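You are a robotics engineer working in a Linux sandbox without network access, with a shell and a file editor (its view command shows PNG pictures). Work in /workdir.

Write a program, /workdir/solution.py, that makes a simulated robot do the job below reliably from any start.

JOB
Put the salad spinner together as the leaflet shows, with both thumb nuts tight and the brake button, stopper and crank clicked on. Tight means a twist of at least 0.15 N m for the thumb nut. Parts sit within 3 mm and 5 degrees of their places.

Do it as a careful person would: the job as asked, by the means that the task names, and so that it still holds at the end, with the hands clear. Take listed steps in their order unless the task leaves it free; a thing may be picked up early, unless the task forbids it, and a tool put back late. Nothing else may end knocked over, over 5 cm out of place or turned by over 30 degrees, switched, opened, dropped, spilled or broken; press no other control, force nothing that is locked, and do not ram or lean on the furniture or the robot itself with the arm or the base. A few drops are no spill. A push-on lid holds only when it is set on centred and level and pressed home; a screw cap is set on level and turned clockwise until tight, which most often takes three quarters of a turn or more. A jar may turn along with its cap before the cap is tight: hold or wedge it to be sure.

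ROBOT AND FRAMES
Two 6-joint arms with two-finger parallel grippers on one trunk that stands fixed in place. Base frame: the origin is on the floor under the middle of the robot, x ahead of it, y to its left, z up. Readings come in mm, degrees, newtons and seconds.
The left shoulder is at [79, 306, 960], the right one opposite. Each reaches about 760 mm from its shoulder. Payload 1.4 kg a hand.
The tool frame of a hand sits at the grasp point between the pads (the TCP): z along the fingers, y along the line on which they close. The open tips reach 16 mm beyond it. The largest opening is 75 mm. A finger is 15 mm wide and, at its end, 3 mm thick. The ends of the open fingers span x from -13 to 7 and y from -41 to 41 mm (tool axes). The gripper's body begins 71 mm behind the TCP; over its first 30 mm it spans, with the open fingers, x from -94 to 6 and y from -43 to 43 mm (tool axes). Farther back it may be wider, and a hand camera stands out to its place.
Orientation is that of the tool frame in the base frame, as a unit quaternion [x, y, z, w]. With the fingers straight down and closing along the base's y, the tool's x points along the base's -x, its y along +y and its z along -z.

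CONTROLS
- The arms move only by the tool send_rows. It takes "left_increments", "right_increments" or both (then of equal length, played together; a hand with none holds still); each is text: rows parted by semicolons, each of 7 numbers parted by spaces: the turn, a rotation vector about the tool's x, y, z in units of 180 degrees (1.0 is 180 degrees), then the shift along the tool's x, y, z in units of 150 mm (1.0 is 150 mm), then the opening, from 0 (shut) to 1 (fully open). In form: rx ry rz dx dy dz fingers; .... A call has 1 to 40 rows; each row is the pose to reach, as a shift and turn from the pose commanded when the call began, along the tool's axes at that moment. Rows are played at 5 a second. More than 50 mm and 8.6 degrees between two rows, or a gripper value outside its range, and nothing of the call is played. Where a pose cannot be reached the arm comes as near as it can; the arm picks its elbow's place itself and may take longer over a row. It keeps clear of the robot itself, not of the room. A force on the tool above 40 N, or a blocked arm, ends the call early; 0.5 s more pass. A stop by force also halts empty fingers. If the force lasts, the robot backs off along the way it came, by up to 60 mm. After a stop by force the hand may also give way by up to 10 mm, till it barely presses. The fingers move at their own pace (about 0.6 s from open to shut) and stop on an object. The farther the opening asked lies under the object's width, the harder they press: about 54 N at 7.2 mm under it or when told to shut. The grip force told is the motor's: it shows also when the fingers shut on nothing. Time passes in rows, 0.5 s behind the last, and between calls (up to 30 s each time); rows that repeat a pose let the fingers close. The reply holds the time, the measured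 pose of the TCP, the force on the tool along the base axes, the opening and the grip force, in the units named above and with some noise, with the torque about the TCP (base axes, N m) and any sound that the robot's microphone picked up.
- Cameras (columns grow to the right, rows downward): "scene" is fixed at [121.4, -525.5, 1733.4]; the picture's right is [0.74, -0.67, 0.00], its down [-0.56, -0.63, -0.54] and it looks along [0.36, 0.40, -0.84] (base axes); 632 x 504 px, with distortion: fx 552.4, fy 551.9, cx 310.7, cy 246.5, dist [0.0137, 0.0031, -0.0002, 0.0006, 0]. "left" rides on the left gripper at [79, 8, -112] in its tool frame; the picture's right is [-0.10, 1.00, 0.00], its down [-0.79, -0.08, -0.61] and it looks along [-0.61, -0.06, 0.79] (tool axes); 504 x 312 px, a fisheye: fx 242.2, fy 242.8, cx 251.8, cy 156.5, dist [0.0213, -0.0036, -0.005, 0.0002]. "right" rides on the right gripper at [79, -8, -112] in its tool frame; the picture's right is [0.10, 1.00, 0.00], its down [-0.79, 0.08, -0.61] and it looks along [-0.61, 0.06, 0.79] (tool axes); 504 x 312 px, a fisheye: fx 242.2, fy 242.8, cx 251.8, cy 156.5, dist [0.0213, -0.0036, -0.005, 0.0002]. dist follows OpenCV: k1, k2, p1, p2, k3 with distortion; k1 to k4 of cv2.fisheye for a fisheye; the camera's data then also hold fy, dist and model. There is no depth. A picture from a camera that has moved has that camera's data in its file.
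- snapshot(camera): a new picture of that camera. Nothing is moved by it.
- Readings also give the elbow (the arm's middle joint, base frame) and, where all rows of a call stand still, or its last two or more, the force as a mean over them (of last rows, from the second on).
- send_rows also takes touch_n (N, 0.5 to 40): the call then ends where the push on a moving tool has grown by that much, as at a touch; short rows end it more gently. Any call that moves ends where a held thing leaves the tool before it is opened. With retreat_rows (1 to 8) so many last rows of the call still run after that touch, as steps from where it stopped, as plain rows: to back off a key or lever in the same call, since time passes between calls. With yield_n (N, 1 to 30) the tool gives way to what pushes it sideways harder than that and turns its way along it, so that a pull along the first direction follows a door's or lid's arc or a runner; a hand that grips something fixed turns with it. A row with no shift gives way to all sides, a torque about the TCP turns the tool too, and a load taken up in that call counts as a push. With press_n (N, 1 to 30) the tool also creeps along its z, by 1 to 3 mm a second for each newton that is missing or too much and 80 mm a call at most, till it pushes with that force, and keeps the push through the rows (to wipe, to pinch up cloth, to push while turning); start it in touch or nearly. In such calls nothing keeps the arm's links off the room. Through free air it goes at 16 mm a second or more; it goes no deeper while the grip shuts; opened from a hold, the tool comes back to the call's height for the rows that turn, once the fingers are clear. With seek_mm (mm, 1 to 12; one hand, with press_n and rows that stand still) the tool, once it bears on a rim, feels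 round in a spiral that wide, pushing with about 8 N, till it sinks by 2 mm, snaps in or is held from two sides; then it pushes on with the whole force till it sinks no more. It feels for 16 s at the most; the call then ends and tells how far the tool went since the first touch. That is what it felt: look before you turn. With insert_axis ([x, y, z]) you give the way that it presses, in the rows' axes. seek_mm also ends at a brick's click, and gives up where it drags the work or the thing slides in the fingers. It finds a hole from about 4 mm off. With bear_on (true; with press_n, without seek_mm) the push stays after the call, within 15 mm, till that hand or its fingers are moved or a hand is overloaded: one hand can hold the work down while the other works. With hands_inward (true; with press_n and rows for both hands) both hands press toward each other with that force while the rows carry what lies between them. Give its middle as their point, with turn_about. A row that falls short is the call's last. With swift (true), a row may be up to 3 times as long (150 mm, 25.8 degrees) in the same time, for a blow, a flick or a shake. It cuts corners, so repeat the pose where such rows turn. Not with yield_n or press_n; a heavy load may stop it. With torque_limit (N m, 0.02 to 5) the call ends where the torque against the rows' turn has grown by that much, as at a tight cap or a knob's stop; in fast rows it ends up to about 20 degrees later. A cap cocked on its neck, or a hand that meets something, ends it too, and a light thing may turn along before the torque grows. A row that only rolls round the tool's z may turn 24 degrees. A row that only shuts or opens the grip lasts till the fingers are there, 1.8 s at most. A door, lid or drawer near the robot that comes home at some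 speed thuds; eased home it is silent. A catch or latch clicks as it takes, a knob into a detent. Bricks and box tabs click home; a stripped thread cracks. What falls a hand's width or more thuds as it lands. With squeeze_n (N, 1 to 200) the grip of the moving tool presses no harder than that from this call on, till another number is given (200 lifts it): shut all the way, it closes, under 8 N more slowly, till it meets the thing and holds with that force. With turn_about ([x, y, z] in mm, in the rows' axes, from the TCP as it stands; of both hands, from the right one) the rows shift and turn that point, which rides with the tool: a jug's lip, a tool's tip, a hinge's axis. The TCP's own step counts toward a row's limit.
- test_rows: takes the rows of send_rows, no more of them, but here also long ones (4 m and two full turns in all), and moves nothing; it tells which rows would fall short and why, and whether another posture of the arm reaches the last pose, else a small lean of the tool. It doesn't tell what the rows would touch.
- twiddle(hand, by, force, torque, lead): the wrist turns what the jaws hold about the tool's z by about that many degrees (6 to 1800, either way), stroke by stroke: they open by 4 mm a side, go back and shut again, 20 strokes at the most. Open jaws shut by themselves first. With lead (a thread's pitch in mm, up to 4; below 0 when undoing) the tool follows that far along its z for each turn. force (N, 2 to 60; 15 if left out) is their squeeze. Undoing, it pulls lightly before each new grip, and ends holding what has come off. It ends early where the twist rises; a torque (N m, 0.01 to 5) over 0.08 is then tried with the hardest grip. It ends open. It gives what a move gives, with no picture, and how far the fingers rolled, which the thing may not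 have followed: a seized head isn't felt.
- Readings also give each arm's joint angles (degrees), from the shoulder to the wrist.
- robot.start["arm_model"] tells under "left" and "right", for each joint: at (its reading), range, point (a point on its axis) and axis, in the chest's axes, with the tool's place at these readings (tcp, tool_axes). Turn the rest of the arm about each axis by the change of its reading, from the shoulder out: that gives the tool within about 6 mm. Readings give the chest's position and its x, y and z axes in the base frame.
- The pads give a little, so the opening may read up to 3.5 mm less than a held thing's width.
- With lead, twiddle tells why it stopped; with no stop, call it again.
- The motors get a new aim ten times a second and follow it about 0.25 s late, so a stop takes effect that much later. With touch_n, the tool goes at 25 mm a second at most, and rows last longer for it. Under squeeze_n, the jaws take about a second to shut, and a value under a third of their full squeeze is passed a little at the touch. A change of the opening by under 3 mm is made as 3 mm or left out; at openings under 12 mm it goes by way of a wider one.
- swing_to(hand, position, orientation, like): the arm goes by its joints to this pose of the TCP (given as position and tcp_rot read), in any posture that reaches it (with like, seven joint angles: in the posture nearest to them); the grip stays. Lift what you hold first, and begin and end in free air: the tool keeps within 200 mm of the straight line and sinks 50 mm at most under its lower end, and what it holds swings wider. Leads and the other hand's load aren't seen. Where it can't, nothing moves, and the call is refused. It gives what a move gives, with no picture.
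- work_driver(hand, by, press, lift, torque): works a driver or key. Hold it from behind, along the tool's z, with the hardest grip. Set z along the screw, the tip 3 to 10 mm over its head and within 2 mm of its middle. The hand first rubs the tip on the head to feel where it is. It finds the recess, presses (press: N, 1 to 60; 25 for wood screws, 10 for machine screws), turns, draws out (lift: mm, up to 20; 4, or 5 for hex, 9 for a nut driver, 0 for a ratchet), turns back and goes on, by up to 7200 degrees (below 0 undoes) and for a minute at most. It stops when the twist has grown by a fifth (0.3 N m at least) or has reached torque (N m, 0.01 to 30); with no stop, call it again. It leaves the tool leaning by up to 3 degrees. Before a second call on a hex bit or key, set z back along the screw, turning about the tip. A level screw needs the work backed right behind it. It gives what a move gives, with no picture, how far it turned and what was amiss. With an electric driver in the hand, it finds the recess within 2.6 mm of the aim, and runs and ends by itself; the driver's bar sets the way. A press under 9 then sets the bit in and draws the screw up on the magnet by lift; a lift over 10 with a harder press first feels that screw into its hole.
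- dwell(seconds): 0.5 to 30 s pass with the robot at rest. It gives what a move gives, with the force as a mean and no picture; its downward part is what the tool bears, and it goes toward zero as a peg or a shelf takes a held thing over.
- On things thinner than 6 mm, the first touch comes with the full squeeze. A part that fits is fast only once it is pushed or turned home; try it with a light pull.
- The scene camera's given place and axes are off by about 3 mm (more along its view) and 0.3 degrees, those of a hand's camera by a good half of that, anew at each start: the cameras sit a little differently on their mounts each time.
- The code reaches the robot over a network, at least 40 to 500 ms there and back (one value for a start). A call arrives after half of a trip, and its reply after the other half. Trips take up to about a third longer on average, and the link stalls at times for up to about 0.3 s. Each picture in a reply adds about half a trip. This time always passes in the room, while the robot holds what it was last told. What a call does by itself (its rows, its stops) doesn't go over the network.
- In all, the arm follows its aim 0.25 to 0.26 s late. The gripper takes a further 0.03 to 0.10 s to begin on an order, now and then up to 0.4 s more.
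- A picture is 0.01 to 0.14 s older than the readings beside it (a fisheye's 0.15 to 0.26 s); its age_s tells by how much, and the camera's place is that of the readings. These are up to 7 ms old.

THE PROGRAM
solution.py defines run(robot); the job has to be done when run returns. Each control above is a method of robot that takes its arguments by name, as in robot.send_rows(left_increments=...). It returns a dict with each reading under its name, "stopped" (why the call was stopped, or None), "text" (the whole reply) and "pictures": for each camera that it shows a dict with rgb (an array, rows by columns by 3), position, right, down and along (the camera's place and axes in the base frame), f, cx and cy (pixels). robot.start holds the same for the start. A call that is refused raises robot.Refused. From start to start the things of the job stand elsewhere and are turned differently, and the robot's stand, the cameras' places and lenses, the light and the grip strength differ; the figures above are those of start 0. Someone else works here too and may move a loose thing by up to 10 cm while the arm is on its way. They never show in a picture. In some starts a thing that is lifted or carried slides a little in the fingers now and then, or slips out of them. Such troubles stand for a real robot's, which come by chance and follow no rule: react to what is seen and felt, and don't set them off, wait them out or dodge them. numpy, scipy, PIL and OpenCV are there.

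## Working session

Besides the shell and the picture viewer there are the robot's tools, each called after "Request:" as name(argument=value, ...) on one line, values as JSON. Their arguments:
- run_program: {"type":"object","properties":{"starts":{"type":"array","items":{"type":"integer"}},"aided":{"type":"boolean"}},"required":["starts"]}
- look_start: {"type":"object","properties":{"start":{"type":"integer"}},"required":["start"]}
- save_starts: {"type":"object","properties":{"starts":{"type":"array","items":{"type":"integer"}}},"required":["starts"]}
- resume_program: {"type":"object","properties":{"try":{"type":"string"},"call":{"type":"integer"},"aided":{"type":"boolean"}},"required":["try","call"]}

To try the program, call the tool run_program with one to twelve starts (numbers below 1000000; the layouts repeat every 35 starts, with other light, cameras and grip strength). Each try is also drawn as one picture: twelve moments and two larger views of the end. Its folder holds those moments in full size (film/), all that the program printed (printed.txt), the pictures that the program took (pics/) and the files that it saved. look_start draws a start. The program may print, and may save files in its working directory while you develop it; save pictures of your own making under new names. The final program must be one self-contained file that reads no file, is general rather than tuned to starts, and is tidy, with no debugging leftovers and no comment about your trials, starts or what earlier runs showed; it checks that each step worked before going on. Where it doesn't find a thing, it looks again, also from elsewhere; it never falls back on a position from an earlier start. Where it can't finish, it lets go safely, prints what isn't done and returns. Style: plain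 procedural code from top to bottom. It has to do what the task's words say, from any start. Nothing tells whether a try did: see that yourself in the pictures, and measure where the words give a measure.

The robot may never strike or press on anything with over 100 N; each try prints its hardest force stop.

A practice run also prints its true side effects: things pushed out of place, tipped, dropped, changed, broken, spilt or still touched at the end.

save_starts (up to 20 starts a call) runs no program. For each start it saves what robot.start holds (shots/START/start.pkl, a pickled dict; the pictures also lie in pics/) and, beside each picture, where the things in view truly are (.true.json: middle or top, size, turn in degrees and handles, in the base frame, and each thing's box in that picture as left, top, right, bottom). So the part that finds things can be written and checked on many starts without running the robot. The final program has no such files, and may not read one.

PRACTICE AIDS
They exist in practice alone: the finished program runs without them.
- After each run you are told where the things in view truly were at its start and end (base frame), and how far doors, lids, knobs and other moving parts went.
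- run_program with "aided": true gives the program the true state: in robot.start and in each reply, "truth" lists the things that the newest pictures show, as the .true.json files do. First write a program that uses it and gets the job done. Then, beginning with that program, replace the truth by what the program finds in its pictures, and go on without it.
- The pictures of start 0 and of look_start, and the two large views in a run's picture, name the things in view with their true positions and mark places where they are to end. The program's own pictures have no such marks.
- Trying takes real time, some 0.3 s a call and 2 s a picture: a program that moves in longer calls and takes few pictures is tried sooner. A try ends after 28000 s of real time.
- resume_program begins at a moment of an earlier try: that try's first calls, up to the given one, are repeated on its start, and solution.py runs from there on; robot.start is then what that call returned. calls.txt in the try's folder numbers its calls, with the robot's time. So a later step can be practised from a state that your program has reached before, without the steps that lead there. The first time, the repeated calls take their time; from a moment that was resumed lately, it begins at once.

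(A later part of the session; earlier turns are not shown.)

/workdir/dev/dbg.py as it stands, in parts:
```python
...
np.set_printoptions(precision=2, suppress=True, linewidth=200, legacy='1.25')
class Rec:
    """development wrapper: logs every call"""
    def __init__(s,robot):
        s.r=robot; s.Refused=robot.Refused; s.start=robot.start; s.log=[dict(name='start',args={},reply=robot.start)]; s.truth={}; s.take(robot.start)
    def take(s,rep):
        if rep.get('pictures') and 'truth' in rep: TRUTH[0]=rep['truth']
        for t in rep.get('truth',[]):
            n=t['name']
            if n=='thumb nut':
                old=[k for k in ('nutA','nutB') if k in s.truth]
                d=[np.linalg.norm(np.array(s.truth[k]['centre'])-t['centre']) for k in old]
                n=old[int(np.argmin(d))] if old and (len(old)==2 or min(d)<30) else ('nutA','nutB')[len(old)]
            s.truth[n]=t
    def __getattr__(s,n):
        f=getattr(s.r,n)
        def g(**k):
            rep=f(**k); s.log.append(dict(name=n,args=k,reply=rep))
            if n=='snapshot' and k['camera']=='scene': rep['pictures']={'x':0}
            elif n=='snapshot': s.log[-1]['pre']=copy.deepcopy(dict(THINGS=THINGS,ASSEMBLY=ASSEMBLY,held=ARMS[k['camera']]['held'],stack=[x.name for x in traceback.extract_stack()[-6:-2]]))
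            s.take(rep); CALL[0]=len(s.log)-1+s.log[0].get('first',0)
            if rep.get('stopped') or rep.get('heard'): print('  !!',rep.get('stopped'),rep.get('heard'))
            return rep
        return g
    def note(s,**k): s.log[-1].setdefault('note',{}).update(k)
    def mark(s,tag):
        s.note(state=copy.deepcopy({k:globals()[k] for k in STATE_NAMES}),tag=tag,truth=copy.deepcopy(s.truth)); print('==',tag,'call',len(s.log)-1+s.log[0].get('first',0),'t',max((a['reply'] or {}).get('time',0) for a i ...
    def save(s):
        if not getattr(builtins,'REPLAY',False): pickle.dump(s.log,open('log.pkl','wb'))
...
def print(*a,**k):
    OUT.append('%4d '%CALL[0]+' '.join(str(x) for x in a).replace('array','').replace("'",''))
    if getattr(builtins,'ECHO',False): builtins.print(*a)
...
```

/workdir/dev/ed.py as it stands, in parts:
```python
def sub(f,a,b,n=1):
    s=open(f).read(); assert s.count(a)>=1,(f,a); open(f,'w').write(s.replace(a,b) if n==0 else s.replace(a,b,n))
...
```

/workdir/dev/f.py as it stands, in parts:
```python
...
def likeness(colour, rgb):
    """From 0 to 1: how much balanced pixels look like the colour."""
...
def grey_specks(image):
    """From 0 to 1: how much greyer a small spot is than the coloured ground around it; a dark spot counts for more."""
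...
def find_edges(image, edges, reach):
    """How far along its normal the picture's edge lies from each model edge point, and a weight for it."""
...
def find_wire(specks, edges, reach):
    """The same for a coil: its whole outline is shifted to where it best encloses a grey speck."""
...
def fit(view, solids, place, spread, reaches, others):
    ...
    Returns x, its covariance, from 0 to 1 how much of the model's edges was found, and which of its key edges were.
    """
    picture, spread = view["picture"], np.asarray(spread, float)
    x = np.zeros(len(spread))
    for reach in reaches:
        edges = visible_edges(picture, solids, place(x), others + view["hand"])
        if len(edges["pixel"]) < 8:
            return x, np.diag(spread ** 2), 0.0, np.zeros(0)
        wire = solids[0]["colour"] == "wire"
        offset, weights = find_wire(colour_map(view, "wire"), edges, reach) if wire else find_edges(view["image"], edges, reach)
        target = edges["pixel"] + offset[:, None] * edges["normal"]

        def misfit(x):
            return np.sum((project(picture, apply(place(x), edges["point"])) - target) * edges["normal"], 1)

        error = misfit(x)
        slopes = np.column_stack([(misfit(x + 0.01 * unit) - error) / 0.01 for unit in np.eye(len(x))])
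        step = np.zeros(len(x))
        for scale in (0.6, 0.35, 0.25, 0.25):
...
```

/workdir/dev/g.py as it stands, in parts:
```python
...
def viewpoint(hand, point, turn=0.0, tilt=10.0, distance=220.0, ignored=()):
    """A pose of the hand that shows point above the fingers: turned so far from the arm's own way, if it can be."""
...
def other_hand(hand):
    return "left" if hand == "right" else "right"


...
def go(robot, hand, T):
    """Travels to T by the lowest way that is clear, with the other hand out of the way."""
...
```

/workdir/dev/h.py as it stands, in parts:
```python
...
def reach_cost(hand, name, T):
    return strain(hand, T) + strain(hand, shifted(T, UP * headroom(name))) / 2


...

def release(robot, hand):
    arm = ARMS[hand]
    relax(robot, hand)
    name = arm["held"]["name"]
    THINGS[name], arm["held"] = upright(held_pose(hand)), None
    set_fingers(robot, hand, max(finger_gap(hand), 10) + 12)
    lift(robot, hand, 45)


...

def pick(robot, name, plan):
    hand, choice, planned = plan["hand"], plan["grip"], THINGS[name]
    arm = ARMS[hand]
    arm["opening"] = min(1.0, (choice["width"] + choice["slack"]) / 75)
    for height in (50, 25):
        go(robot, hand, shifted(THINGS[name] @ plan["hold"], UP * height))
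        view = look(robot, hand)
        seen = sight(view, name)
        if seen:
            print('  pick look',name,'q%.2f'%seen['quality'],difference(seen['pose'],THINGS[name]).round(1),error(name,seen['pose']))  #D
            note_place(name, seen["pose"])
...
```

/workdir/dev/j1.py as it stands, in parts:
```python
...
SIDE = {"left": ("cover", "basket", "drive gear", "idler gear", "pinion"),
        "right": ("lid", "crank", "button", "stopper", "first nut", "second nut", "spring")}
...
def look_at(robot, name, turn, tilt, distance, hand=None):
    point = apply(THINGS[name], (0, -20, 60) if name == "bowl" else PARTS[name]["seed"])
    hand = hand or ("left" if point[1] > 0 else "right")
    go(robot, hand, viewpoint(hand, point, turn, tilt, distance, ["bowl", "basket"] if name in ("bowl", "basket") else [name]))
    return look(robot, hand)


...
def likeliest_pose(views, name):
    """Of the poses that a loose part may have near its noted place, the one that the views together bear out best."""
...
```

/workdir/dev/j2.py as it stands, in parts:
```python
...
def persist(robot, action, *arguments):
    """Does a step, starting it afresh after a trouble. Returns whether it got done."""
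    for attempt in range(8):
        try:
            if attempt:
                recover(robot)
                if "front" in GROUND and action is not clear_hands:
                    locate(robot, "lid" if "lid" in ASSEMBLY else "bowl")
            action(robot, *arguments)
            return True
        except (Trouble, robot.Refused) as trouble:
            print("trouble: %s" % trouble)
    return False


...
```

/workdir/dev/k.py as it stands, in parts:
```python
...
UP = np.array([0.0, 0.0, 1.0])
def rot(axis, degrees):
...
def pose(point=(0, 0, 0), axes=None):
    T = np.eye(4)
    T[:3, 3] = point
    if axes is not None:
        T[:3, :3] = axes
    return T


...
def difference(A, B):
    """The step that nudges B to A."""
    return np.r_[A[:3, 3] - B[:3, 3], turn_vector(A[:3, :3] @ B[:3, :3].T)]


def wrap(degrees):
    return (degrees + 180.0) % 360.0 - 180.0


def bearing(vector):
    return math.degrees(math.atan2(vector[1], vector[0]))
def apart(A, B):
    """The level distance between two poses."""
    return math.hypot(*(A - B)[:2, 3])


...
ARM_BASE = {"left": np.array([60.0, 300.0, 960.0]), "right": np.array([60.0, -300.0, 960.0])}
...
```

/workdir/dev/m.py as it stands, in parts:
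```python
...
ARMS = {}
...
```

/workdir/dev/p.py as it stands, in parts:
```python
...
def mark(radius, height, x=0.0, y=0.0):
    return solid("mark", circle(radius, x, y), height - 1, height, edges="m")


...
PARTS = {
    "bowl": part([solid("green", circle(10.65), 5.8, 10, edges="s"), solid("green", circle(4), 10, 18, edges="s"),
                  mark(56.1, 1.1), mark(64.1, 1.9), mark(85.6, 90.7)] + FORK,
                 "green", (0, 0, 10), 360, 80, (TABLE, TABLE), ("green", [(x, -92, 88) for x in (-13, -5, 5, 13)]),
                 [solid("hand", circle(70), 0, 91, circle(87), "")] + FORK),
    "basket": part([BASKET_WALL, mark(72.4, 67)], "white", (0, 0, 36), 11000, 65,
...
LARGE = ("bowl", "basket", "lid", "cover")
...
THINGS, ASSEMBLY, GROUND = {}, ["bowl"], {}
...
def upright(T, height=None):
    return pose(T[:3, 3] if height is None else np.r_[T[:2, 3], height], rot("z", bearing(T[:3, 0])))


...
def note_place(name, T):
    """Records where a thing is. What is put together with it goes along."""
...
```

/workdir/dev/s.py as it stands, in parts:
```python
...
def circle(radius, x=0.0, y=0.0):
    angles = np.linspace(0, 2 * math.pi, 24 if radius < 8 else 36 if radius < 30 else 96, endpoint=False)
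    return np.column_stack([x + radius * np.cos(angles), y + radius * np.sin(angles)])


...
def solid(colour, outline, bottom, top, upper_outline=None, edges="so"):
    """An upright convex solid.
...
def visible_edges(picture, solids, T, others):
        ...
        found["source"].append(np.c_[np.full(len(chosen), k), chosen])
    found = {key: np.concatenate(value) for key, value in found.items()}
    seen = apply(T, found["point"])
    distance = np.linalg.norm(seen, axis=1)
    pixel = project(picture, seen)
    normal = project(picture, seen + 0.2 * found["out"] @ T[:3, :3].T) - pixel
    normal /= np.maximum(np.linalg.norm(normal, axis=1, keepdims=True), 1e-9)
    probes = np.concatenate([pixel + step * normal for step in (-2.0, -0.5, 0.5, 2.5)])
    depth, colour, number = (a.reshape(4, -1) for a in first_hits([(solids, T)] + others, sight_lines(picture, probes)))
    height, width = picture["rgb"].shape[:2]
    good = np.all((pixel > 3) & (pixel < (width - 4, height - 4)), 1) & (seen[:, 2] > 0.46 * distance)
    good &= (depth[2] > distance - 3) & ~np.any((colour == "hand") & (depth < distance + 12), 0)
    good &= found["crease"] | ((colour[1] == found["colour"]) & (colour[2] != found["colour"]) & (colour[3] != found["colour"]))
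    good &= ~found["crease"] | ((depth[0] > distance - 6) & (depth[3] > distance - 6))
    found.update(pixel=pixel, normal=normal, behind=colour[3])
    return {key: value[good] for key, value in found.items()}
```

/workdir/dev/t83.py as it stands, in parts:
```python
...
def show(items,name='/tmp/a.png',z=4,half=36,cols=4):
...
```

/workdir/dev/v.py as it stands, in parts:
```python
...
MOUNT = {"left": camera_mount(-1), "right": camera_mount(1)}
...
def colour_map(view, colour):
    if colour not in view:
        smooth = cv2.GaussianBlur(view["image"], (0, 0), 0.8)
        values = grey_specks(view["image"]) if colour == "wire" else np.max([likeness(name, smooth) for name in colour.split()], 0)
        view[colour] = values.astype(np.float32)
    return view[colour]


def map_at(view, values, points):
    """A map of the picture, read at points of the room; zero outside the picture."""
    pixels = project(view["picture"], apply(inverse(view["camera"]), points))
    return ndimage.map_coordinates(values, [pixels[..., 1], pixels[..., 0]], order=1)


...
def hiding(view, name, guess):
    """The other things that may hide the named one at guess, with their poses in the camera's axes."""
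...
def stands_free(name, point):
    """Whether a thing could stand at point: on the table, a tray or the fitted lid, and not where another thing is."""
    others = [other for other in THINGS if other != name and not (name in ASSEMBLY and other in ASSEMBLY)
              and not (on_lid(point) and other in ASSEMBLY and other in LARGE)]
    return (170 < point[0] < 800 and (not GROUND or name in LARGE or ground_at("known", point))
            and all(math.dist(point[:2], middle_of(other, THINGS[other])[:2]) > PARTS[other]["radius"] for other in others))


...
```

```bash
cd /workdir/dev; mkdir -p old9; cp k.py c.py s.py f.py p.py m.py v.py g.py h.py j1.py j2.py dbg.py old9/; ./fin.sh; awk 'length>130{print FILENAME": "FNR": "length}' ../solution.py | wc -l; awk 'length>120' ../solution.py | wc -l; python3 - <<'EOF'
import ast,re,collections
src=open('/workdir/solution.py').read(); t=ast.parse(src)
names=[n.name for n in t.body if isinstance(n,(ast.FunctionDef,ast.ClassDef))]
for n in t.body:
    if isinstance(n,ast.Assign):
        for x in ast.walk(n.targets[0]):
            if isinstance(x,ast.Name): names.append(x.id)
used=collections.Counter(x.id for x in ast.walk(t) if isinstance(x,ast.Name) and isinstance(x.ctx,ast.Load))
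print('unused globals',[n for n in names if not used[n]])
print('dups',[n for n,c in collections.Counter(names).items() if c>1])
for f in ast.walk(t):
    if isinstance(f,ast.FunctionDef):
        st={x.id for x in ast.walk(f) if isinstance(x,ast.Name) and isinstance(x.ctx,ast.Store)}|{a.arg for a in f.args.args}
        ld={x.id for x in ast.walk(f) if isinstance(x,ast.Name) and isinstance(x.ctx,ast.Load)}
        if st-ld-{'_'}: print(f.name,st-ld-{'_'})
keys=collections.Counter(re.findall(r'"([a-z_ ]+)"',src))
print([k for k,c in keys.items() if c==1 and len(k)<14])
import builtins
allst=set(names)|set(dir(builtins))|{'math','cv2','np','ndimage','ConvexHull','Rotation'}|{x.id for x in ast.walk(t) if isinstance(x,ast.Name) and isinstance(x.ctx,ast.Store)}|{a.arg for a in ast.walk(t) if isinstance(a,ast.arg)}|{f.name for f in ast.walk(t) if isinstance(f,ast.FunctionDef)}
print('undefined',set(used)-allst)
print('no docstring:',[f.name for f in t.body if isinstance(f,ast.FunctionDef) and not ast.get_docstring(f) and f.end_lineno-f.lineno>5])
EOF
grep -n "print(" ../solution.py; grep -n "misfit\"\|behind\|FILLED" ../solution.py | cut -c1-120; awk 'length>130{print FNR": "$0}' ../solution.py
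```

```text
  2077  13695 104296 ../solution.py
26
79
unused globals ['wrap', 'run']
dups ['PARTS']
visible_edges {'number'}
['zyyyxz', '_joint angles', 'xyz', 'down', 'position', 'dist', 'so', 'straw', 'k', 'green lime', 'to', 'ij', '_position', ' ', '_increments', 'text', '_finger_gap', 'pictures', 'wrap', 'yellow straw', '_ft_torque', 'fit the ']
undefined {'trouble'}
no docstring: ['rot', 'release', 'pick', 'run']
2055:            print("trouble: %s" % trouble)
2077:    print("not done: " + ", ".join(step[0] for step in steps) if steps else "the salad spinner is put together")
82:    """Fingers down, pointing by tilt toward heading and by lean to the left of it, with the camera behind them."""
297:    found.update(pixel=pixel, normal=normal, behind=colour[3])
489:FILLED_BOWL = {"solids": [solid("white", circle(58.4), 10, 77, circle(72.4), "s"), mark(72.4, 77), mark(85.6, 90.7)]
1007:                seen["misfit"] = np.linalg.norm(error)
1008:                trust = 1 / (1 + (seen["misfit"] / scale) ** 2)
1933:        PARTS["bowl"].update(FILLED_BOWL)
356:     before, after = (np.linalg.norm(profile[:, a:len(steps) - 12 + a] - profile[:, a - 2:len(steps) - 14 + a], axis=2) for a in (6, 8))
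476:                   marker=("lime", [(72, 0, 17), (66, 20, 17), (66, -20, 17), (-6, 50, 5), (-18, 50, 5), (-6, -50, 5), (-18, -50, 5)])),
480:     "button": part([solid("red", circle(14.05), 0.8, 21.2), underside(circle(11.3), 0.3)], "red", (0, 0, 11), 850, 15, falls={90: (12,), 180: (102,)}),
565: HAND_CORNERS = [(x, side * y, z) for side in (-1, 1) for x, y, z in ((10, 62, -71), (-94, 62, -71), (110, 35, -88), (110, 35, -130))]
682:     return next((P for P in (nudged(T, k * np.r_[5 * inward, 1.2 * sideways]) for k in range(30)) if joints_for(hand, P) is not None), T)
800:         values = grey_specks(view["image"]) if colour == "wire" else np.max([likeness(name, smooth) for name in colour.split()], 0)
829:     inside, outside = (np.mean([map_at(view, white, points + ways * radius) for radius in radii], (0, 1)) for radii in ((15, 35, 50), (70, 80)))
973:     """Groups the sightings of each thing by its spells of rest: it has rested between two that one hand made at the same place."""
1020:     return np.vstack([np.linspace(corners[a], corners[b], int(np.linalg.norm(corners[a] - corners[b]) / spacing) + 2) for a, b in pairs])
1114:     "bowl": [grip(rot("z", way) @ (83.5, 0, 74), 3, [way + 90 * side], 26, 10 * side) for way in range(-60, 241, 20) for side in (-1, 1)],
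1130: SIDE_GRIPS = {"pinion": ((0, 0, 5), 22), "idler gear": ((0, 0, 5), 19), "drive gear": ((0, 0, 5), 44), "cover": ((55, 0, 9), 55.6),
1170:                     options.append((cost + crowding(hand, tool, choice["width"] + choice["slack"] - 6, [name]), choice, inverse(T) @ tool))
1233:     x, _, quality, _ = fit(view, PARTS[name]["solids"], lambda x: inverse(view["camera"]) @ placing(x), spread, (6, 4, 3, 2, 2), [])
1258:         quality, T = max([(quality, T)] + [slip for slip in slips if slip[0] > max(0.6, quality + 0.12)], key=lambda found: found[0])
1300:     way = [shifted(over, rot("z", angle)[:, 0] * radius * min(1, angle / 120, (840 - angle) / 120)) for angle in range(30, 841, 30)]
1391:     """Poses at that tilt for a part to be let go at, on level ground with room round about; and the cost of going there from start."""
1494:         tints.append(np.ma.masked_array([map_at(view, tint, GRID) for tint in (red + blue - 2 * green, red - blue)], [~shown] * 2))
1502:     gap, nearest = ndimage.distance_transform_edt(~(ndimage.binary_opening(table, np.ones((3, 3))) | tray), 5.0, return_indices=True)
1503:     GROUND.update(tray=tray[tuple(nearest)], known=ndimage.binary_fill_holes(gap < 18), room=ndimage.distance_transform_edt(table, 5.0))
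1509:     support = [seen["quality"] + sum(other["quality"] - 0.5 for other in found if apart(other["pose"], seen["pose"]) < 12) for seen in found]
1534:     """Looks at a thing from nearby and notes where it is. Returns how far that is from where it was, or None if it doesn't show."""
1591:     scores = [np.mean([sighting(view, name, T, 2, (3, 2, 2))["quality"] for view in views]) + 0.06 * (tilt_of(T) > 170) for T in poses]
1601:     note_place(name, likeliest_pose([look_at(robot, name, turn, 15, 250 if name in LARGE else 190) for turn in (-35, 35, 0)], name))
1636:     pegs = [distance_map(THINGS[name][:3, 3]) for name in ("pinion", "idler gear", "drive gear", "first nut", "second nut", "spring")]
1692:     points = [point for point in points if ground_at("room", point) > 82 and GROUND["front"] <= point[0] < here[0] + 30 and abs(point[1] - here[1]) < 130
1881:         plan = plan_carry(name, np.concatenate([choice[0] for choice in choices]), np.concatenate([cost + more for _, cost, more in choices]))
```

```bash
cd /workdir/dev; for f in k c s f p m v g h j1 j2; do awk -v f=$f 'length>120 && !/#D$/ {print f":"FNR": "$0}' $f.py; done
```

```text
s:49:     return dict(piece, normals=normals, offsets=piece["offsets"] + normals @ T[:3, 3], along=piece["along"] @ T[:3, :3].T,
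s:124:     good &= found["crease"] | ((colour[1] == found["colour"]) & (colour[2] != found["colour"]) & (colour[3] != found["colour"]))
f:33:         match = np.maximum(match * np.clip((115.0 - rgb.max(-1)) / 35.0, 0, 1), np.clip((38.0 - rgb.max(-1)) / 12.0, 0, 1))
f:42:     specks = np.clip((tint - tones[..., 0]) / np.maximum(tint, 0.3) * np.clip(2.2 + 12 * (light - tones[..., 1]), 2.2, 6), 0, 1)
f:58:     before, after = (np.linalg.norm(profile[:, a:len(steps) - 12 + a] - profile[:, a - 2:len(steps) - 14 + a], axis=2) for a in (6, 8))
f:81:     inner, outer = (np.mean([sample(specks, shifts[:, None] + edges["pixel"] + step * edges["normal"]) for step in band], 0)
f:101:         offset, weights = find_wire(colour_map(view, "wire"), edges, reach) if wire else find_edges(view["image"], edges, reach)
p:22:     Falls lists the tilts that it may rest at after a fall, each with the tilts to let it go at so that it rights itself.
p:48:     "drive gear": part([solid("white", circle(22.2), 0.3, 10, edges="to"), solid("white", circle(4.1), 10, 31.7, edges="s"),
p:60:                   marker=("lime", [(72, 0, 17), (66, 20, 17), (66, -20, 17), (-6, 50, 5), (-18, 50, 5), (-6, -50, 5), (-18, -50, 5)])),
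p:61:     "first nut": part([solid("black", circle(12.25), 17.8, 27.9, edges="s"), solid("black", circle(7.15), 1.3, 17.8, edges="s"),
p:62:                        underside(circle(2.8), 0)], "black", (0, 0, 19), 600, 20, falls={73: (4,), 90: (9,), 180: (98,)}),
p:64:     "button": part([solid("red", circle(14.05), 0.8, 21.2), underside(circle(11.3), 0.3)], "red", (0, 0, 11), 850, 15, falls={90: (12,), 180: (102,)}),
p:65:     "stopper": part([solid("orange", circle(10.6), 8, 19.9, edges="s"), solid("orange", circle(7.4), 1.9, 8, circle(7.7), "s"),
p:67:     "crank": part([solid("grey", circle(26.2), 1.2, 12), solid("lime", circle(5.8, 18, 0), 12.7, 34.6, circle(7.1, 18, 0), "s")],
p:68:                   "white", (0, 0, 8), 1800, 27, marker=("lime", [(18, 0, 18), (18, 0, 25), (18, 0, 32)]), falls={149: (62,)}),
p:73: FILLED_BOWL = {"solids": [solid("white", circle(58.4), 10, 77, circle(72.4), "s"), mark(72.4, 77), mark(85.6, 90.7)] + FORK,
p:124:     """The pose of a part whose middle is over a point of the ground, with its x raised by tilt and then turned so far."""
m:9: HAND_CORNERS = [(x, side * y, z) for side in (-1, 1) for x, y, z in ((10, 62, -71), (-94, 62, -71), (110, 35, -88), (110, 35, -130))]
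m:38:     """The joint readings that truly put the TCP at a pose, or at each of an array of poses; NaN near a joint's limit."""
m:42:     return np.where(np.all((q > JOINT_LOW + 2) & (q < JOINT_HIGH - 2) & (q[..., 2:3] > -66), -1, keepdims=True), q, np.nan)
m:51:     if np.any((corners[:, 0] < 172) & (corners[:, 2] < 860)) or np.hypot(*(corners - ARM_BASE[hand])[:, :2].T).min() < 85:
m:61:     return q + levers.T @ np.linalg.solve(levers @ levers.T + 10 * np.eye(3), reply[hand + "_position"] - forward(hand, q)[:3, 3])
m:69:     return "; ".join(" ".join("%.7f" % v for v in (*turn_vector(D[:3, :3]) / 180, *D[:3, 3] / 150, opening)) for D in steps)
m:120:     return [np.array([np.interp(s, marks, angles) for angles in way.T]) for s in np.cumsum(speed) / speed.sum() * marks[-1]]
m:127:     return next((P for P in (nudged(T, k * np.r_[5 * inward, 1.2 * sideways]) for k in range(30)) if joints_for(hand, P) is not None), T)
v:6:     u, _, vt = np.linalg.svd([[side * 0.0975, -0.7868, -0.6094], [0.9952, side * 0.077, side * 0.06], [0, -0.6123, 0.7906]])
v:41:         hidden = cv2.resize(ndimage.binary_dilation(hidden).astype(np.uint8), (width, height), interpolation=cv2.INTER_NEAREST)
v:49:         values = grey_specks(view["image"]) if colour == "wire" else np.max([likeness(name, smooth) for name in colour.split()], 0)
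v:73:     """Where the basket's foot may be at that height if its white runs into the background: by where the white ends in front."""
v:76:     ways = np.array([ways @ rot("z", turn) for turn in range(-75, 76, 15)]) / np.linalg.norm(ways, axis=2, keepdims=True)
v:78:     inside, outside = (np.mean([map_at(view, white, points + ways * radius) for radius in radii], (0, 1)) for radii in ((15, 35, 50), (70, 80)))
v:107:     x, covariance, quality, key = fit(view, solids, lambda x: eye @ nudged(guess, x), spread, reaches, hiding(view, name, guess))
v:112:     return {"pose": nudged(guess, x), "covariance": covariance, "quality": quality, "key": key, "view": view, "name": name}
v:121:     slack = np.linspace(-16, 16, 9) * (name in LARGE) * (0.5 if name == "bowl" and ARMS[view["side"]]["calibrated"] else 1)
v:124:     points = np.array([(spots - model["seed"]) @ rot("z", turn).T for turn in turns])[:, None] + shifts[None, :, None] + point
v:130:     peaks = np.flatnonzero((best == ndimage.maximum_filter1d(best, 11, mode="wrap")) & (best > max(0.3, 0.6 * best.max())))
v:161:             and all(math.dist(point[:2], middle_of(other, THINGS[other])[:2]) > PARTS[other]["radius"] for other in others))
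v:172:         return 0.35 < size < 2.0 and math.dist(middle, eye) < (560 if name in LARGE else 420) and stands_free(name, middle)
v:222:     """Groups the sightings of each thing by its spells of rest: it has rested between two that one hand made at the same place."""
v:245:             THINGS[name] = upright(pose(np.median([T[:3, 3] for T in poses], 0), np.median([T[:3, :3] for T in poses], 0)),
g:9:     return np.vstack([np.linspace(corners[a], corners[b], int(np.linalg.norm(corners[a] - corners[b]) / spacing) + 2) for a, b in pairs])
g:13:     surface_points([(7, 0, 16), (7, 3, 16), (-4, 0, 16), (-4, 3, 16), (9, 0, -4), (9, 7, -4), (-24, 0, -4), (-24, 5, -4)], 5),
g:14:     surface_points([(9, 0, -4), (9, 7, -4), (-24, 0, -4), (10, 24, -53), (10, 24, -70), (-94, 0, -70), (-94, 12, -70)], 12)])
g:33:                     least = min(least, ((local[near] @ piece["normals"].T - piece["offsets"]).max(1) - margins[near]).min())
g:61:                     poses.append(pose(point - axes @ (rot("y", -rise) @ UP * (distance + farther) + MOUNT[hand][:3, 3]), axes))
g:62:                     costs.append((more_turn / 15) ** 2 + ((lean - tilt) / 12) ** 2 + ((rise - 19) / 6) ** 2 + (farther / 35) ** 2)
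h:14:     "bowl": [grip(rot("z", way) @ (83.5, 0, 74), 3, [way + 90 * side], 26, 10 * side) for way in range(-60, 241, 20) for side in (-1, 1)],
h:30: SIDE_GRIPS = {"pinion": ((0, 0, 5), 22), "idler gear": ((0, 0, 5), 19), "drive gear": ((0, 0, 5), 44), "cover": ((55, 0, 9), 55.6),
h:68:                 cost = choice["cost"] + (tilt / 16) ** 2 + reach_cost(hand, name, tool) + 3 * (name in SIDE[other_hand(hand)])
h:70:                     options.append((cost + crowding(hand, tool, choice["width"] + choice["slack"] - 6, [name]), choice, inverse(T) @ tool))
h:134:     x, _, quality, _ = fit(view, PARTS[name]["solids"], lambda x: inverse(view["camera"]) @ placing(x), spread, (6, 4, 3, 2, 2), [])
h:145:     spread, reaches = [10, 10, 10 if PARTS[name]["marker"] else 0.01], (30, 20, 14, 9, 6) if name in LARGE else (6, 4, 3)
h:159:         slips = [fit_slipped(view, name, shifted(guess, -UP * depth)) for depth in ((0, 10, 20) if name in LARGE else (0,))]
h:160:         quality, T = max([(quality, T)] + [slip for slip in slips if slip[0] > max(0.6, quality + 0.12)], key=lambda found: found[0])
h:204:     way = [shifted(over, rot("z", angle)[:, 0] * radius * min(1, angle / 120, (840 - angle) / 120)) for angle in range(30, 841, 30)]
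h:212:     """Brings the held part to where a turn of the shoulder alone lowers it on to goal; returns the rise for one degree."""
h:223:         levers = np.column_stack([difference(true_tool(hand, now + 0.01 * unit) @ place, here) / 0.01 for unit in np.eye(6)])
h:234:     """Lines up over goal and lets the shoulder sink, till the part is at goal or so far beyond it, or bears on something."""
h:248:     """Works the held part down toward goal, with the next of the forces whenever it sticks. Returns its height over goal."""
h:268:         if seen is None or apart(THINGS[name], planned) > 15 or np.linalg.norm(difference(THINGS[name], planned)[3:]) > 20:
h:299:     """Poses at that tilt for a part to be let go at, on level ground with room round about; and the cost of going there from start."""
j1:60:     for name, turn, tilt, distance in (("bowl", 0, 10, 300), ("bowl", 50, 0, 280), ("bowl", -40, 25, 260), (main, -55, 0, 250),
j1:81:         tints.append(np.ma.masked_array([map_at(view, tint, GRID) for tint in (red + blue - 2 * green, red - blue)], [~shown] * 2))
j1:89:     gap, nearest = ndimage.distance_transform_edt(~(ndimage.binary_opening(table, np.ones((3, 3))) | tray), 5.0, return_indices=True)
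j1:90:     GROUND.update(tray=tray[tuple(nearest)], known=ndimage.binary_fill_holes(gap < 18), room=ndimage.distance_transform_edt(table, 5.0))
j1:96:     support = [seen["quality"] + sum(other["quality"] - 0.5 for other in found if apart(other["pose"], seen["pose"]) < 12) for seen in found]
j1:106:     """Takes a thing that doesn't show whole to be where a patch of its colour lies, if that is well off its old place."""
j1:117:     go(robot, hand, viewpoint(hand, point, turn, tilt, distance, ["bowl", "basket"] if name in ("bowl", "basket") else [name]))
j1:122:     """Looks at a thing from nearby and notes where it is. Returns how far that is from where it was, or None if it doesn't show."""
j1:180:     scores = [np.mean([sighting(view, name, T, 2, (3, 2, 2))["quality"] for view in views]) + 0.06 * (tilt_of(T) > 170) for T in poses]
j1:191:     note_place(name, likeliest_pose([look_at(robot, name, turn, 15, 250 if name in LARGE else 190) for turn in (-35, 35, 0)], name))
j1:227:     pegs = [distance_map(THINGS[name][:3, 3]) for name in ("pinion", "idler gear", "drive gear", "first nut", "second nut", "spring")]
j2:51:     points = [point for point in points if ground_at("room", point) > 82 and GROUND["front"] <= point[0] < here[0] + 30 and abs(point[1] - here[1]) < 130
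j2:54:     return np.array([pose(np.r_[point[:2], here[2]], rot("z", turn)) for point in points + [here] for turn in range(0, 360, 15)])
j2:171: SHIFTS = [(0, 0), (0, 0), (2.5, 0), (-2.5, 0), (0, 2.2), (0, -2.2), (5, 0), (-5, 0), (3, 2.5), (-3, -2.5), (3, -2.5), (-3, 2.5)]
j2:176:     """Puts the held part in its place, trying a little differently each time it sticks. Returns the place that it took."""
j2:248:         plan = plan_carry(name, np.concatenate([choice[0] for choice in choices]), np.concatenate([cost + more for _, cost, more in choices]))
j2:328:     way = [straight(hand, T, T)[0] - arm["sag"] for T in (grip_pose(point, hand_axes(heading, tilt)) for heading in headings)]
```

```bash
cd /workdir/dev; cp ../solution.py /tmp/before.py; cat > e92.py <<'EOF'
"""pure re-wrapping: break each long line before the given text, aligned to the bracket that is open there"""
import io,tokenize
B={
's':{49:['along=piece'],124:['& (colour[3] != found']},
'f':{33:['np.clip((38.0'],42:['* np.clip(2.2'],58:['for a in (6'],81:['for step in band'],},
'p':{48:['solid("white", circle(4.1)'],60:['(-6, -50, 5)'],61:['solid("black", circle(7.15)'],62:['"black", (0, 0, 19)'],64:['"red", (0, 0, 11)'],65:['solid("orange", circle(7.4)'],67:['solid("lime"'],68:['marker='],73:['mark(85.6']},
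'm':{9:['for x, y, z in'],42:['q, np.nan)'],61:['reply[hand + "_position"]'],69:['for D in steps'],120:['for s in np.cumsum'],127:['if joints_for']},
'v':{6:['[0.9952','[0, -0.6123'],41:['interpolation='],78:['for radii in'],107:['hiding(view'],112:['"view": view'],124:[],161:['for other in others'],245:[]},
'g':{9:['for a, b in pairs'],13:['(9, 0, -4)'],14:['(10, 24, -70)'],62:['+ (farther / 35)']},
'h':{14:['for way in'],30:['"cover": ((55'],70:['choice, inverse'],134:['spread, (6'],159:['for depth in'],160:['key=lambda'],204:['for angle in'],223:['for unit in']},
'j1':{60:['(main, -55'],81:['[~shown]'],90:['room='],96:['for seen in found]'],180:['+ 0.06'],227:['for name in ("pinion"']},
'j2':{51:['and abs(point[1]'],54:['for point in points'],171:['(5, 0), (-5'],248:['np.concatenate([cost'],328:['for T in (grip']},
}
def open_col(lines,n,col):
    text='\n'.join(lines[:n-1]+[lines[n-1][:col]]); st=[]
    try:
        for t in tokenize.generate_tokens(io.StringIO(text).readline):
            if t.type==tokenize.OP and t.string in '([{': st.append(t.end[1])
            elif t.type==tokenize.OP and t.string in ')]}': st.pop()
    except tokenize.TokenError: pass
    return st[-1]
for f,bs in B.items():
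    L=open(f+'.py').read().split('\n')
    for n in sorted(bs,reverse=True):
        k=n
        for key in bs[n]:
            c=L[k-1].rindex(key); col=open_col(L,k,c)
            L[k-1:k]=[L[k-1][:c].rstrip(),' '*col+L[k-1][c:]]; k+=1
    open(f+'.py','w').write('\n'.join(L))
EOF
python3 e92.py; ./fin.sh; python3 -c "
import ast
print(ast.dump(ast.parse(open('/tmp/before.py').read()))==ast.dump(ast.parse(open('/workdir/solution.py').read())))"
cat > e93.py <<'EOF'
from ed import *
sub('k.py','''def wrap(degrees):
    return (degrees + 180.0) % 360.0 - 180.0


''','')
sub('dbg.py','class Rec:','''def wrap(degrees): return (degrees + 180.0) % 360.0 - 180.0
class Rec:''')
sub('s.py','normal=normal, behind=colour[3])','normal=normal)')
sub('s.py','depth, colour, number = (a.reshape','depth, colour, _ = (a.reshape')
sub('v.py','''                seen["misfit"] = np.linalg.norm(error)
                trust = 1 / (1 + (seen["misfit"] / scale) ** 2)''','''                trust = 1 / (1 + (np.linalg.norm(error) / scale) ** 2)''')
sub('f.py','''        wire = solids[0]["colour"] == "wire"
        offset, weights = find_wire(colour_map(view, "wire"), edges, reach) if wire else find_edges(view["image"], edges, reach)
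''','''        if solids[0]["colour"] == "wire":
            offset, weights = find_wire(colour_map(view, "wire"), edges, reach)
        else:
            offset, weights = find_edges(view["image"], edges, reach)
''')
sub('p.py','Falls lists the tilts that it may rest at after a fall, each with the tilts to let it go at so that it rights itself.','Falls lists the tilts that it may rest at after a fall, each with those from which it rights itself when let go.')
sub('p.py','The pose of a part whose middle is over a point of the ground, with its x raised by tilt and then turned so far.','The pose of a part with its middle over a point of the ground, its x raised by tilt and then turned so far.')
sub('m.py',"The joint readings that truly put the TCP at a pose, or at each of an array of poses; NaN near a joint's limit.","The joint readings that truly put the TCP at a pose, or at an array of poses; NaN near a joint's limit.")
sub('m.py','''    if np.any((corners[:, 0] < 172) & (corners[:, 2] < 860)) or np.hypot(*(corners - ARM_BASE[hand])[:, :2].T).min() < 85:
        return None
    return q
''','''    at_trunk = np.any((corners[:, 0] < 172) & (corners[:, 2] < 860))
    at_shoulder = np.hypot(*(corners - ARM_BASE[hand])[:, :2].T).min() < 85
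    return None if at_trunk or at_shoulder else q
''')
sub('v.py','''    if colour not in view:
        smooth = cv2.GaussianBlur(view["image"], (0, 0), 0.8)
        values = grey_specks(view["image"]) if colour == "wire" else np.max([likeness(name, smooth) for name in colour.split()], 0)
        view[colour] = values.astype(np.float32)
''','''    if colour == "wire" and colour not in view:
        view[colour] = grey_specks(view["image"]).astype(np.float32)
    elif colour not in view:
        smooth = cv2.GaussianBlur(view["image"], (0, 0), 0.8)
        view[colour] = np.max([likeness(name, smooth) for name in colour.split()], 0).astype(np.float32)
''')
sub('v.py',"Where the basket's foot may be at that height if its white runs into the background: by where the white ends in front.","Where the basket's foot may be at that height, going only by where its white ends in front.")
sub('v.py','''    ways = np.array([ways @ rot("z", turn) for turn in range(-75, 76, 15)]) / np.linalg.norm(ways, axis=2, keepdims=True)
''','''    ways /= np.linalg.norm(ways, axis=2, keepdims=True)
    ways = np.array([ways @ rot("z", turn) for turn in range(-75, 76, 15)])
''')
sub('v.py','''    slack = np.linspace(-16, 16, 9) * (name in LARGE) * (0.5 if name == "bowl" and ARMS[view["side"]]["calibrated"] else 1)
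''','''    most = 8 if name == "bowl" and ARMS[view["side"]]["calibrated"] else 16
    slack = np.linspace(-most, most, 9) * (name in LARGE)
''')
sub('v.py','''    points = np.array([(spots - model["seed"]) @ rot("z", turn).T for turn in turns])[:, None] + shifts[None, :, None] + point
    scores = map_at(view, colour_map(view, colour), points).mean(2)
''','''    turned = np.array([(spots - model["seed"]) @ rot("z", turn).T for turn in turns])
    scores = map_at(view, colour_map(view, colour), turned[:, None] + shifts[None, :, None] + point).mean(2)
''')
sub('v.py','''    peaks = np.flatnonzero((best == ndimage.maximum_filter1d(best, 11, mode="wrap")) & (best > max(0.3, 0.6 * best.max())))
''','''    highest = best == ndimage.maximum_filter1d(best, 11, mode="wrap")
    peaks = np.flatnonzero(highest & (best > max(0.3, 0.6 * best.max())))
''')
sub('v.py','''        return 0.35 < size < 2.0 and math.dist(middle, eye) < (560 if name in LARGE else 420) and stands_free(name, middle)
''','''        near = math.dist(middle, eye) < (560 if name in LARGE else 420)
        return 0.35 < size < 2.0 and near and stands_free(name, middle)
''')
sub('v.py',"Groups the sightings of each thing by its spells of rest: it has rested between two that one hand made at the same place.","Groups each thing's sightings by its spells of rest: it has rested between two by one hand at the same place.")
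sub('v.py','''            THINGS[name] = upright(pose(np.median([T[:3, 3] for T in poses], 0), np.median([T[:3, :3] for T in poses], 0)),
                                   PARTS[name]["levels"][0])
''','''            THINGS[name] = upright(np.median(poses, 0), PARTS[name]["levels"][0])
''')
sub('g.py','''                    least = min(least, ((local[near] @ piece["normals"].T - piece["offsets"]).max(1) - margins[near]).min())
''','''                    gaps = (local[near] @ piece["normals"].T - piece["offsets"]).max(1)
                    least = min(least, (gaps - margins[near]).min())
''')
sub('g.py','''                    poses.append(pose(point - axes @ (rot("y", -rise) @ UP * (distance + farther) + MOUNT[hand][:3, 3]), axes))
''','''                    in_tool = rot("y", -rise) @ UP * (distance + farther) + MOUNT[hand][:3, 3]
                    poses.append(pose(point - axes @ in_tool, axes))
''')
sub('h.py','''                cost = choice["cost"] + (tilt / 16) ** 2 + reach_cost(hand, name, tool) + 3 * (name in SIDE[other_hand(hand)])
''','''                cost = choice["cost"] + (tilt / 16) ** 2 + reach_cost(hand, name, tool)
                cost += 3 * (name in SIDE[other_hand(hand)])
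''')
sub('h.py','''    spread, reaches = [10, 10, 10 if PARTS[name]["marker"] else 0.01], (30, 20, 14, 9, 6) if name in LARGE else (6, 4, 3)
''','''    spread = [10, 10, 10 if PARTS[name]["marker"] else 0.01]
    reaches = (30, 20, 14, 9, 6) if name in LARGE else (6, 4, 3)
''')
sub('h.py',"Brings the held part to where a turn of the shoulder alone lowers it on to goal; returns the rise for one degree.","Brings the held part to where the shoulder alone lowers it on to goal. Returns its rise for one degree.")
sub('h.py',"Lines up over goal and lets the shoulder sink, till the part is at goal or so far beyond it, or bears on something.","Lines up over goal and lets the shoulder sink, till the part is so far beyond goal or bears on something.")
sub('h.py',"Works the held part down toward goal, with the next of the forces whenever it sticks. Returns its height over goal.","Works the held part down, with the next of the forces whenever it sticks. Returns its height over goal.")
sub('h.py','''        if seen is None or apart(THINGS[name], planned) > 15 or np.linalg.norm(difference(THINGS[name], planned)[3:]) > 20:
''','''        turn = np.linalg.norm(difference(THINGS[name], planned)[3:])
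        if seen is None or apart(THINGS[name], planned) > 15 or turn > 20:
''')
sub('h.py',"Poses at that tilt for a part to be let go at, on level ground with room round about; and the cost of going there from start.","Poses at that tilt to let a part go at, on level ground with room round about; and the cost of each from start.")
sub('j1.py','''    gap, nearest = ndimage.distance_transform_edt(~(ndimage.binary_opening(table, np.ones((3, 3))) | tray), 5.0, return_indices=True)
''','''    unknown = ~(ndimage.binary_opening(table, np.ones((3, 3))) | tray)
    gap, nearest = ndimage.distance_transform_edt(unknown, 5.0, return_indices=True)
''')
sub('j1.py',"Takes a thing that doesn't show whole to be where a patch of its colour lies, if that is well off its old place.","Takes a thing that doesn't show whole to be where a patch of its colour lies, if that is well off its place.")
sub('j1.py','''    go(robot, hand, viewpoint(hand, point, turn, tilt, distance, ["bowl", "basket"] if name in ("bowl", "basket") else [name]))
''','''    ignored = ["bowl", "basket"] if name in ("bowl", "basket") else [name]
    go(robot, hand, viewpoint(hand, point, turn, tilt, distance, ignored))
''')
sub('j1.py',"Looks at a thing from nearby and notes where it is. Returns how far that is from where it was, or None if it doesn't show.","Looks at a thing from nearby and notes where it is. Returns how far it has shifted; None if it doesn't show.")
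sub('j1.py','''    note_place(name, likeliest_pose([look_at(robot, name, turn, 15, 250 if name in LARGE else 190) for turn in (-35, 35, 0)], name))
''','''    views = [look_at(robot, name, turn, 15, 250 if name in LARGE else 190) for turn in (-35, 35, 0)]
    note_place(name, likeliest_pose(views, name))
''')
sub('j2.py',"Puts the held part in its place, trying a little differently each time it sticks. Returns the place that it took.","Puts the held part in its place, trying a little differently each time it sticks. Returns the place it took.")
sub('h.py','''def release(robot, hand):
''','''def release(robot, hand):
    """Stops pushing, lets the part go and rises clear of it."""
''')
sub('h.py','''def pick(robot, name, plan):
''','''def pick(robot, name, plan):
    """Looks at a part twice on the way down, grips it as planned, lifts it and measures it in the hand."""
''')
sub('j2.py','except (Trouble, robot.Refused) as trouble:','except (Trouble, robot.Refused, KeyError, ValueError) as trouble:')
EOF
python3 e93.py; ./fin.sh; awk 'length>120{print FNR": "$0}' ../solution.py; diff /tmp/before.py ../solution.py | grep '^>' | head -150 | cut -c1-125
```

```text
  2128  13695 105449 ../solution.py
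True
  2139  13709 105628 ../solution.py
1439:     """Poses at that tilt to let a part go at, on level ground with room round about; and the cost of each from start."""
1561:     support = [seen["quality"] + sum(other["quality"] - 0.5 for other in found if apart(other["pose"], seen["pose"]) < 12)
>     return dict(piece, normals=normals, offsets=piece["offsets"] + normals @ T[:3, 3],
>                 along=piece["along"] @ T[:3, :3].T,
>     depth, colour, _ = (a.reshape(4, -1) for a in first_hits([(solids, T)] + others, sight_lines(picture, probes)))
>     good &= found["crease"] | ((colour[1] == found["colour"]) & (colour[2] != found["colour"])
>                                & (colour[3] != found["colour"]))
>     found.update(pixel=pixel, normal=normal)
>         match = np.maximum(match * np.clip((115.0 - rgb.max(-1)) / 35.0, 0, 1),
>                            np.clip((38.0 - rgb.max(-1)) / 12.0, 0, 1))
>     specks = np.clip((tint - tones[..., 0]) / np.maximum(tint, 0.3)
>                      * np.clip(2.2 + 12 * (light - tones[..., 1]), 2.2, 6), 0, 1)
>     before, after = (np.linalg.norm(profile[:, a:len(steps) - 12 + a] - profile[:, a - 2:len(steps) - 14 + a], axis=2)
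>                      for a in (6, 8))
>     inner, outer = (np.mean([sample(specks, shifts[:, None] + edges["pixel"] + step * edges["normal"])
>                              for step in band], 0)
>         if solids[0]["colour"] == "wire":
>             offset, weights = find_wire(colour_map(view, "wire"), edges, reach)
>         else:
>             offset, weights = find_edges(view["image"], edges, reach)
>     Falls lists the tilts that it may rest at after a fall, each with those from which it rights itself when let go.
>     "drive gear": part([solid("white", circle(22.2), 0.3, 10, edges="to"),
>                         solid("white", circle(4.1), 10, 31.7, edges="s"),
>                   marker=("lime", [(72, 0, 17), (66, 20, 17), (66, -20, 17), (-6, 50, 5), (-18, 50, 5),
>                                    (-6, -50, 5), (-18, -50, 5)])),
>     "first nut": part([solid("black", circle(12.25), 17.8, 27.9, edges="s"),
>                        solid("black", circle(7.15), 1.3, 17.8, edges="s"),
>                        underside(circle(2.8), 0)],
>                       "black", (0, 0, 19), 600, 20, falls={73: (4,), 90: (9,), 180: (98,)}),
>     "button": part([solid("red", circle(14.05), 0.8, 21.2), underside(circle(11.3), 0.3)],
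>                    "red", (0, 0, 11), 850, 15, falls={90: (12,), 180: (102,)}),
>     "stopper": part([solid("orange", circle(10.6), 8, 19.9, edges="s"),
>                      solid("orange", circle(7.4), 1.9, 8, circle(7.7), "s"),
>     "crank": part([solid("grey", circle(26.2), 1.2, 12),
>                    solid("lime", circle(5.8, 18, 0), 12.7, 34.6, circle(7.1, 18, 0), "s")],
>                   "white", (0, 0, 8), 1800, 27,
>                   marker=("lime", [(18, 0, 18), (18, 0, 25), (18, 0, 32)]), falls={149: (62,)}),
> FILLED_BOWL = {"solids": [solid("white", circle(58.4), 10, 77, circle(72.4), "s"), mark(72.4, 77),
>                           mark(85.6, 90.7)] + FORK,
>     """The pose of a part with its middle over a point of the ground, its x raised by tilt and then turned so far."""
> HAND_CORNERS = [(x, side * y, z) for side in (-1, 1)
>                 for x, y, z in ((10, 62, -71), (-94, 62, -71), (110, 35, -88), (110, 35, -130))]
>     """The joint readings that truly put the TCP at a pose, or at an array of poses; NaN near a joint's limit."""
>     return np.where(np.all((q > JOINT_LOW + 2) & (q < JOINT_HIGH - 2) & (q[..., 2:3] > -66), -1, keepdims=True),
>                     q, np.nan)
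>     at_trunk = np.any((corners[:, 0] < 172) & (corners[:, 2] < 860))
>     at_shoulder = np.hypot(*(corners - ARM_BASE[hand])[:, :2].T).min() < 85
>     return None if at_trunk or at_shoulder else q
>     return q + levers.T @ np.linalg.solve(levers @ levers.T + 10 * np.eye(3),
>                                           reply[hand + "_position"] - forward(hand, q)[:3, 3])
>     return "; ".join(" ".join("%.7f" % v for v in (*turn_vector(D[:3, :3]) / 180, *D[:3, 3] / 150, opening))
>                      for D in steps)
>     return [np.array([np.interp(s, marks, angles) for angles in way.T])
>             for s in np.cumsum(speed) / speed.sum() * marks[-1]]
>     return next((P for P in (nudged(T, k * np.r_[5 * inward, 1.2 * sideways]) for k in range(30))
>                  if joints_for(hand, P) is not None), T)
>     u, _, vt = np.linalg.svd([[side * 0.0975, -0.7868, -0.6094],
>                               [0.9952, side * 0.077, side * 0.06],
>                               [0, -0.6123, 0.7906]])
>         hidden = cv2.resize(ndimage.binary_dilation(hidden).astype(np.uint8), (width, height),
>                             interpolation=cv2.INTER_NEAREST)
>     if colour == "wire" and colour not in view:
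>         view[colour] = grey_specks(view["image"]).astype(np.float32)
>     elif colour not in view:
>         view[colour] = np.max([likeness(name, smooth) for name in colour.split()], 0).astype(np.float32)
>     """Where the basket's foot may be at that height, going only by where its white ends in front."""
>     ways /= np.linalg.norm(ways, axis=2, keepdims=True)
>     ways = np.array([ways @ rot("z", turn) for turn in range(-75, 76, 15)])
>     inside, outside = (np.mean([map_at(view, white, points + ways * radius) for radius in radii], (0, 1))
>                        for radii in ((15, 35, 50), (70, 80)))
>     x, covariance, quality, key = fit(view, solids, lambda x: eye @ nudged(guess, x), spread, reaches,
>                                       hiding(view, name, guess))
>     return {"pose": nudged(guess, x), "covariance": covariance, "quality": quality, "key": key,
>             "view": view, "name": name}
>     most = 8 if name == "bowl" and ARMS[view["side"]]["calibrated"] else 16
>     slack = np.linspace(-most, most, 9) * (name in LARGE)
>     turned = np.array([(spots - model["seed"]) @ rot("z", turn).T for turn in turns])
>     scores = map_at(view, colour_map(view, colour), turned[:, None] + shifts[None, :, None] + point).mean(2)
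>     highest = best == ndimage.maximum_filter1d(best, 11, mode="wrap")
>     peaks = np.flatnonzero(highest & (best > max(0.3, 0.6 * best.max())))
>             and all(math.dist(point[:2], middle_of(other, THINGS[other])[:2]) > PARTS[other]["radius"]
>                     for other in others))
>         near = math.dist(middle, eye) < (560 if name in LARGE else 420)
>         return 0.35 < size < 2.0 and near and stands_free(name, middle)
>     """Groups each thing's sightings by its spells of rest: it has rested between two by one hand at the same place."""
>             THINGS[name] = upright(np.median(poses, 0), PARTS[name]["levels"][0])
>                 trust = 1 / (1 + (np.linalg.norm(error) / scale) ** 2)
>     return np.vstack([np.linspace(corners[a], corners[b], int(np.linalg.norm(corners[a] - corners[b]) / spacing) + 2)
>                       for a, b in pairs])
>     surface_points([(7, 0, 16), (7, 3, 16), (-4, 0, 16), (-4, 3, 16),
>                     (9, 0, -4), (9, 7, -4), (-24, 0, -4), (-24, 5, -4)], 5),
>     surface_points([(9, 0, -4), (9, 7, -4), (-24, 0, -4), (10, 24, -53),
>                     (10, 24, -70), (-94, 0, -70), (-94, 12, -70)], 12)])
>                     gaps = (local[near] @ piece["normals"].T - piece["offsets"]).max(1)
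>                     least = min(least, (gaps - margins[near]).min())
>                     in_tool = rot("y", -rise) @ UP * (distance + farther) + MOUNT[hand][:3, 3]
>                     poses.append(pose(point - axes @ in_tool, axes))
>                     costs.append((more_turn / 15) ** 2 + ((lean - tilt) / 12) ** 2 + ((rise - 19) / 6) ** 2
>                                  + (farther / 35) ** 2)
>     "bowl": [grip(rot("z", way) @ (83.5, 0, 74), 3, [way + 90 * side], 26, 10 * side)
>              for way in range(-60, 241, 20) for side in (-1, 1)],
> SIDE_GRIPS = {"pinion": ((0, 0, 5), 22), "idler gear": ((0, 0, 5), 19), "drive gear": ((0, 0, 5), 44),
>               "cover": ((55, 0, 9), 55.6),
>                 cost = choice["cost"] + (tilt / 16) ** 2 + reach_cost(hand, name, tool)
>                 cost += 3 * (name in SIDE[other_hand(hand)])
>                     options.append((cost + crowding(hand, tool, choice["width"] + choice["slack"] - 6, [name]),
>                                     choice, inverse(T) @ tool))
>     x, _, quality, _ = fit(view, PARTS[name]["solids"], lambda x: inverse(view["camera"]) @ placing(x),
>                            spread, (6, 4, 3, 2, 2), [])
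>     spread = [10, 10, 10 if PARTS[name]["marker"] else 0.01]
>     reaches = (30, 20, 14, 9, 6) if name in LARGE else (6, 4, 3)
>         slips = [fit_slipped(view, name, shifted(guess, -UP * depth))
>                  for depth in ((0, 10, 20) if name in LARGE else (0,))]
>         quality, T = max([(quality, T)] + [slip for slip in slips if slip[0] > max(0.6, quality + 0.12)],
>                          key=lambda found: found[0])
>     """Stops pushing, lets the part go and rises clear of it."""
>     way = [shifted(over, rot("z", angle)[:, 0] * radius * min(1, angle / 120, (840 - angle) / 120))
>            for angle in range(30, 841, 30)]
>     """Brings the held part to where the shoulder alone lowers it on to goal. Returns its rise for one degree."""
>         levers = np.column_stack([difference(true_tool(hand, now + 0.01 * unit) @ place, here) / 0.01
>                                   for unit in np.eye(6)])
>     """Lines up over goal and lets the shoulder sink, till the part is so far beyond goal or bears on something."""
>     """Works the held part down, with the next of the forces whenever it sticks. Returns its height over goal."""
>     """Looks at a part twice on the way down, grips it as planned, lifts it and measures it in the hand."""
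>         turn = np.linalg.norm(difference(THINGS[name], planned)[3:])
>         if seen is None or apart(THINGS[name], planned) > 15 or turn > 20:
>     """Poses at that tilt to let a part go at, on level ground with room round about; and the cost of each from start."""
>     for name, turn, tilt, distance in (("bowl", 0, 10, 300), ("bowl", 50, 0, 280), ("bowl", -40, 25, 260),
>                                        (main, -55, 0, 250),
>         tints.append(np.ma.masked_array([map_at(view, tint, GRID) for tint in (red + blue - 2 * green, red - blue)],
>                                         [~shown] * 2))
>     unknown = ~(ndimage.binary_opening(table, np.ones((3, 3))) | tray)
>     gap, nearest = ndimage.distance_transform_edt(unknown, 5.0, return_indices=True)
>     GROUND.update(tray=tray[tuple(nearest)], known=ndimage.binary_fill_holes(gap < 18),
>                   room=ndimage.distance_transform_edt(table, 5.0))
>     support = [seen["quality"] + sum(other["quality"] - 0.5 for other in found if apart(other["pose"], seen["pose"]) < 12)
>                for seen in found]
>     """Takes a thing that doesn't show whole to be where a patch of its colour lies, if that is well off its place."""
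>     ignored = ["bowl", "basket"] if name in ("bowl", "basket") else [name]
>     go(robot, hand, viewpoint(hand, point, turn, tilt, distance, ignored))
>     """Looks at a thing from nearby and notes where it is. Returns how far it has shifted; None if it doesn't show."""
>     scores = [np.mean([sighting(view, name, T, 2, (3, 2, 2))["quality"] for view in views])
>               + 0.06 * (tilt_of(T) > 170) for T in poses]
>     views = [look_at(robot, name, turn, 15, 250 if name in LARGE else 190) for turn in (-35, 35, 0)]
>     note_place(name, likeliest_pose(views, name))
>     pegs = [distance_map(THINGS[name][:3, 3])
>             for name in ("pinion", "idler gear", "drive gear", "first nut", "second nut", "spring")]
>     points = [point for point in points if ground_at("room", point) > 82 and GROUND["front"] <= point[0] < here[0] + 30
>               and abs(point[1] - here[1]) < 130
>     return np.array([pose(np.r_[point[:2], here[2]], rot("z", turn))
>                      for point in points + [here] for turn in range(0, 360, 15)])
> SHIFTS = [(0, 0), (0, 0), (2.5, 0), (-2.5, 0), (0, 2.2), (0, -2.2),
```

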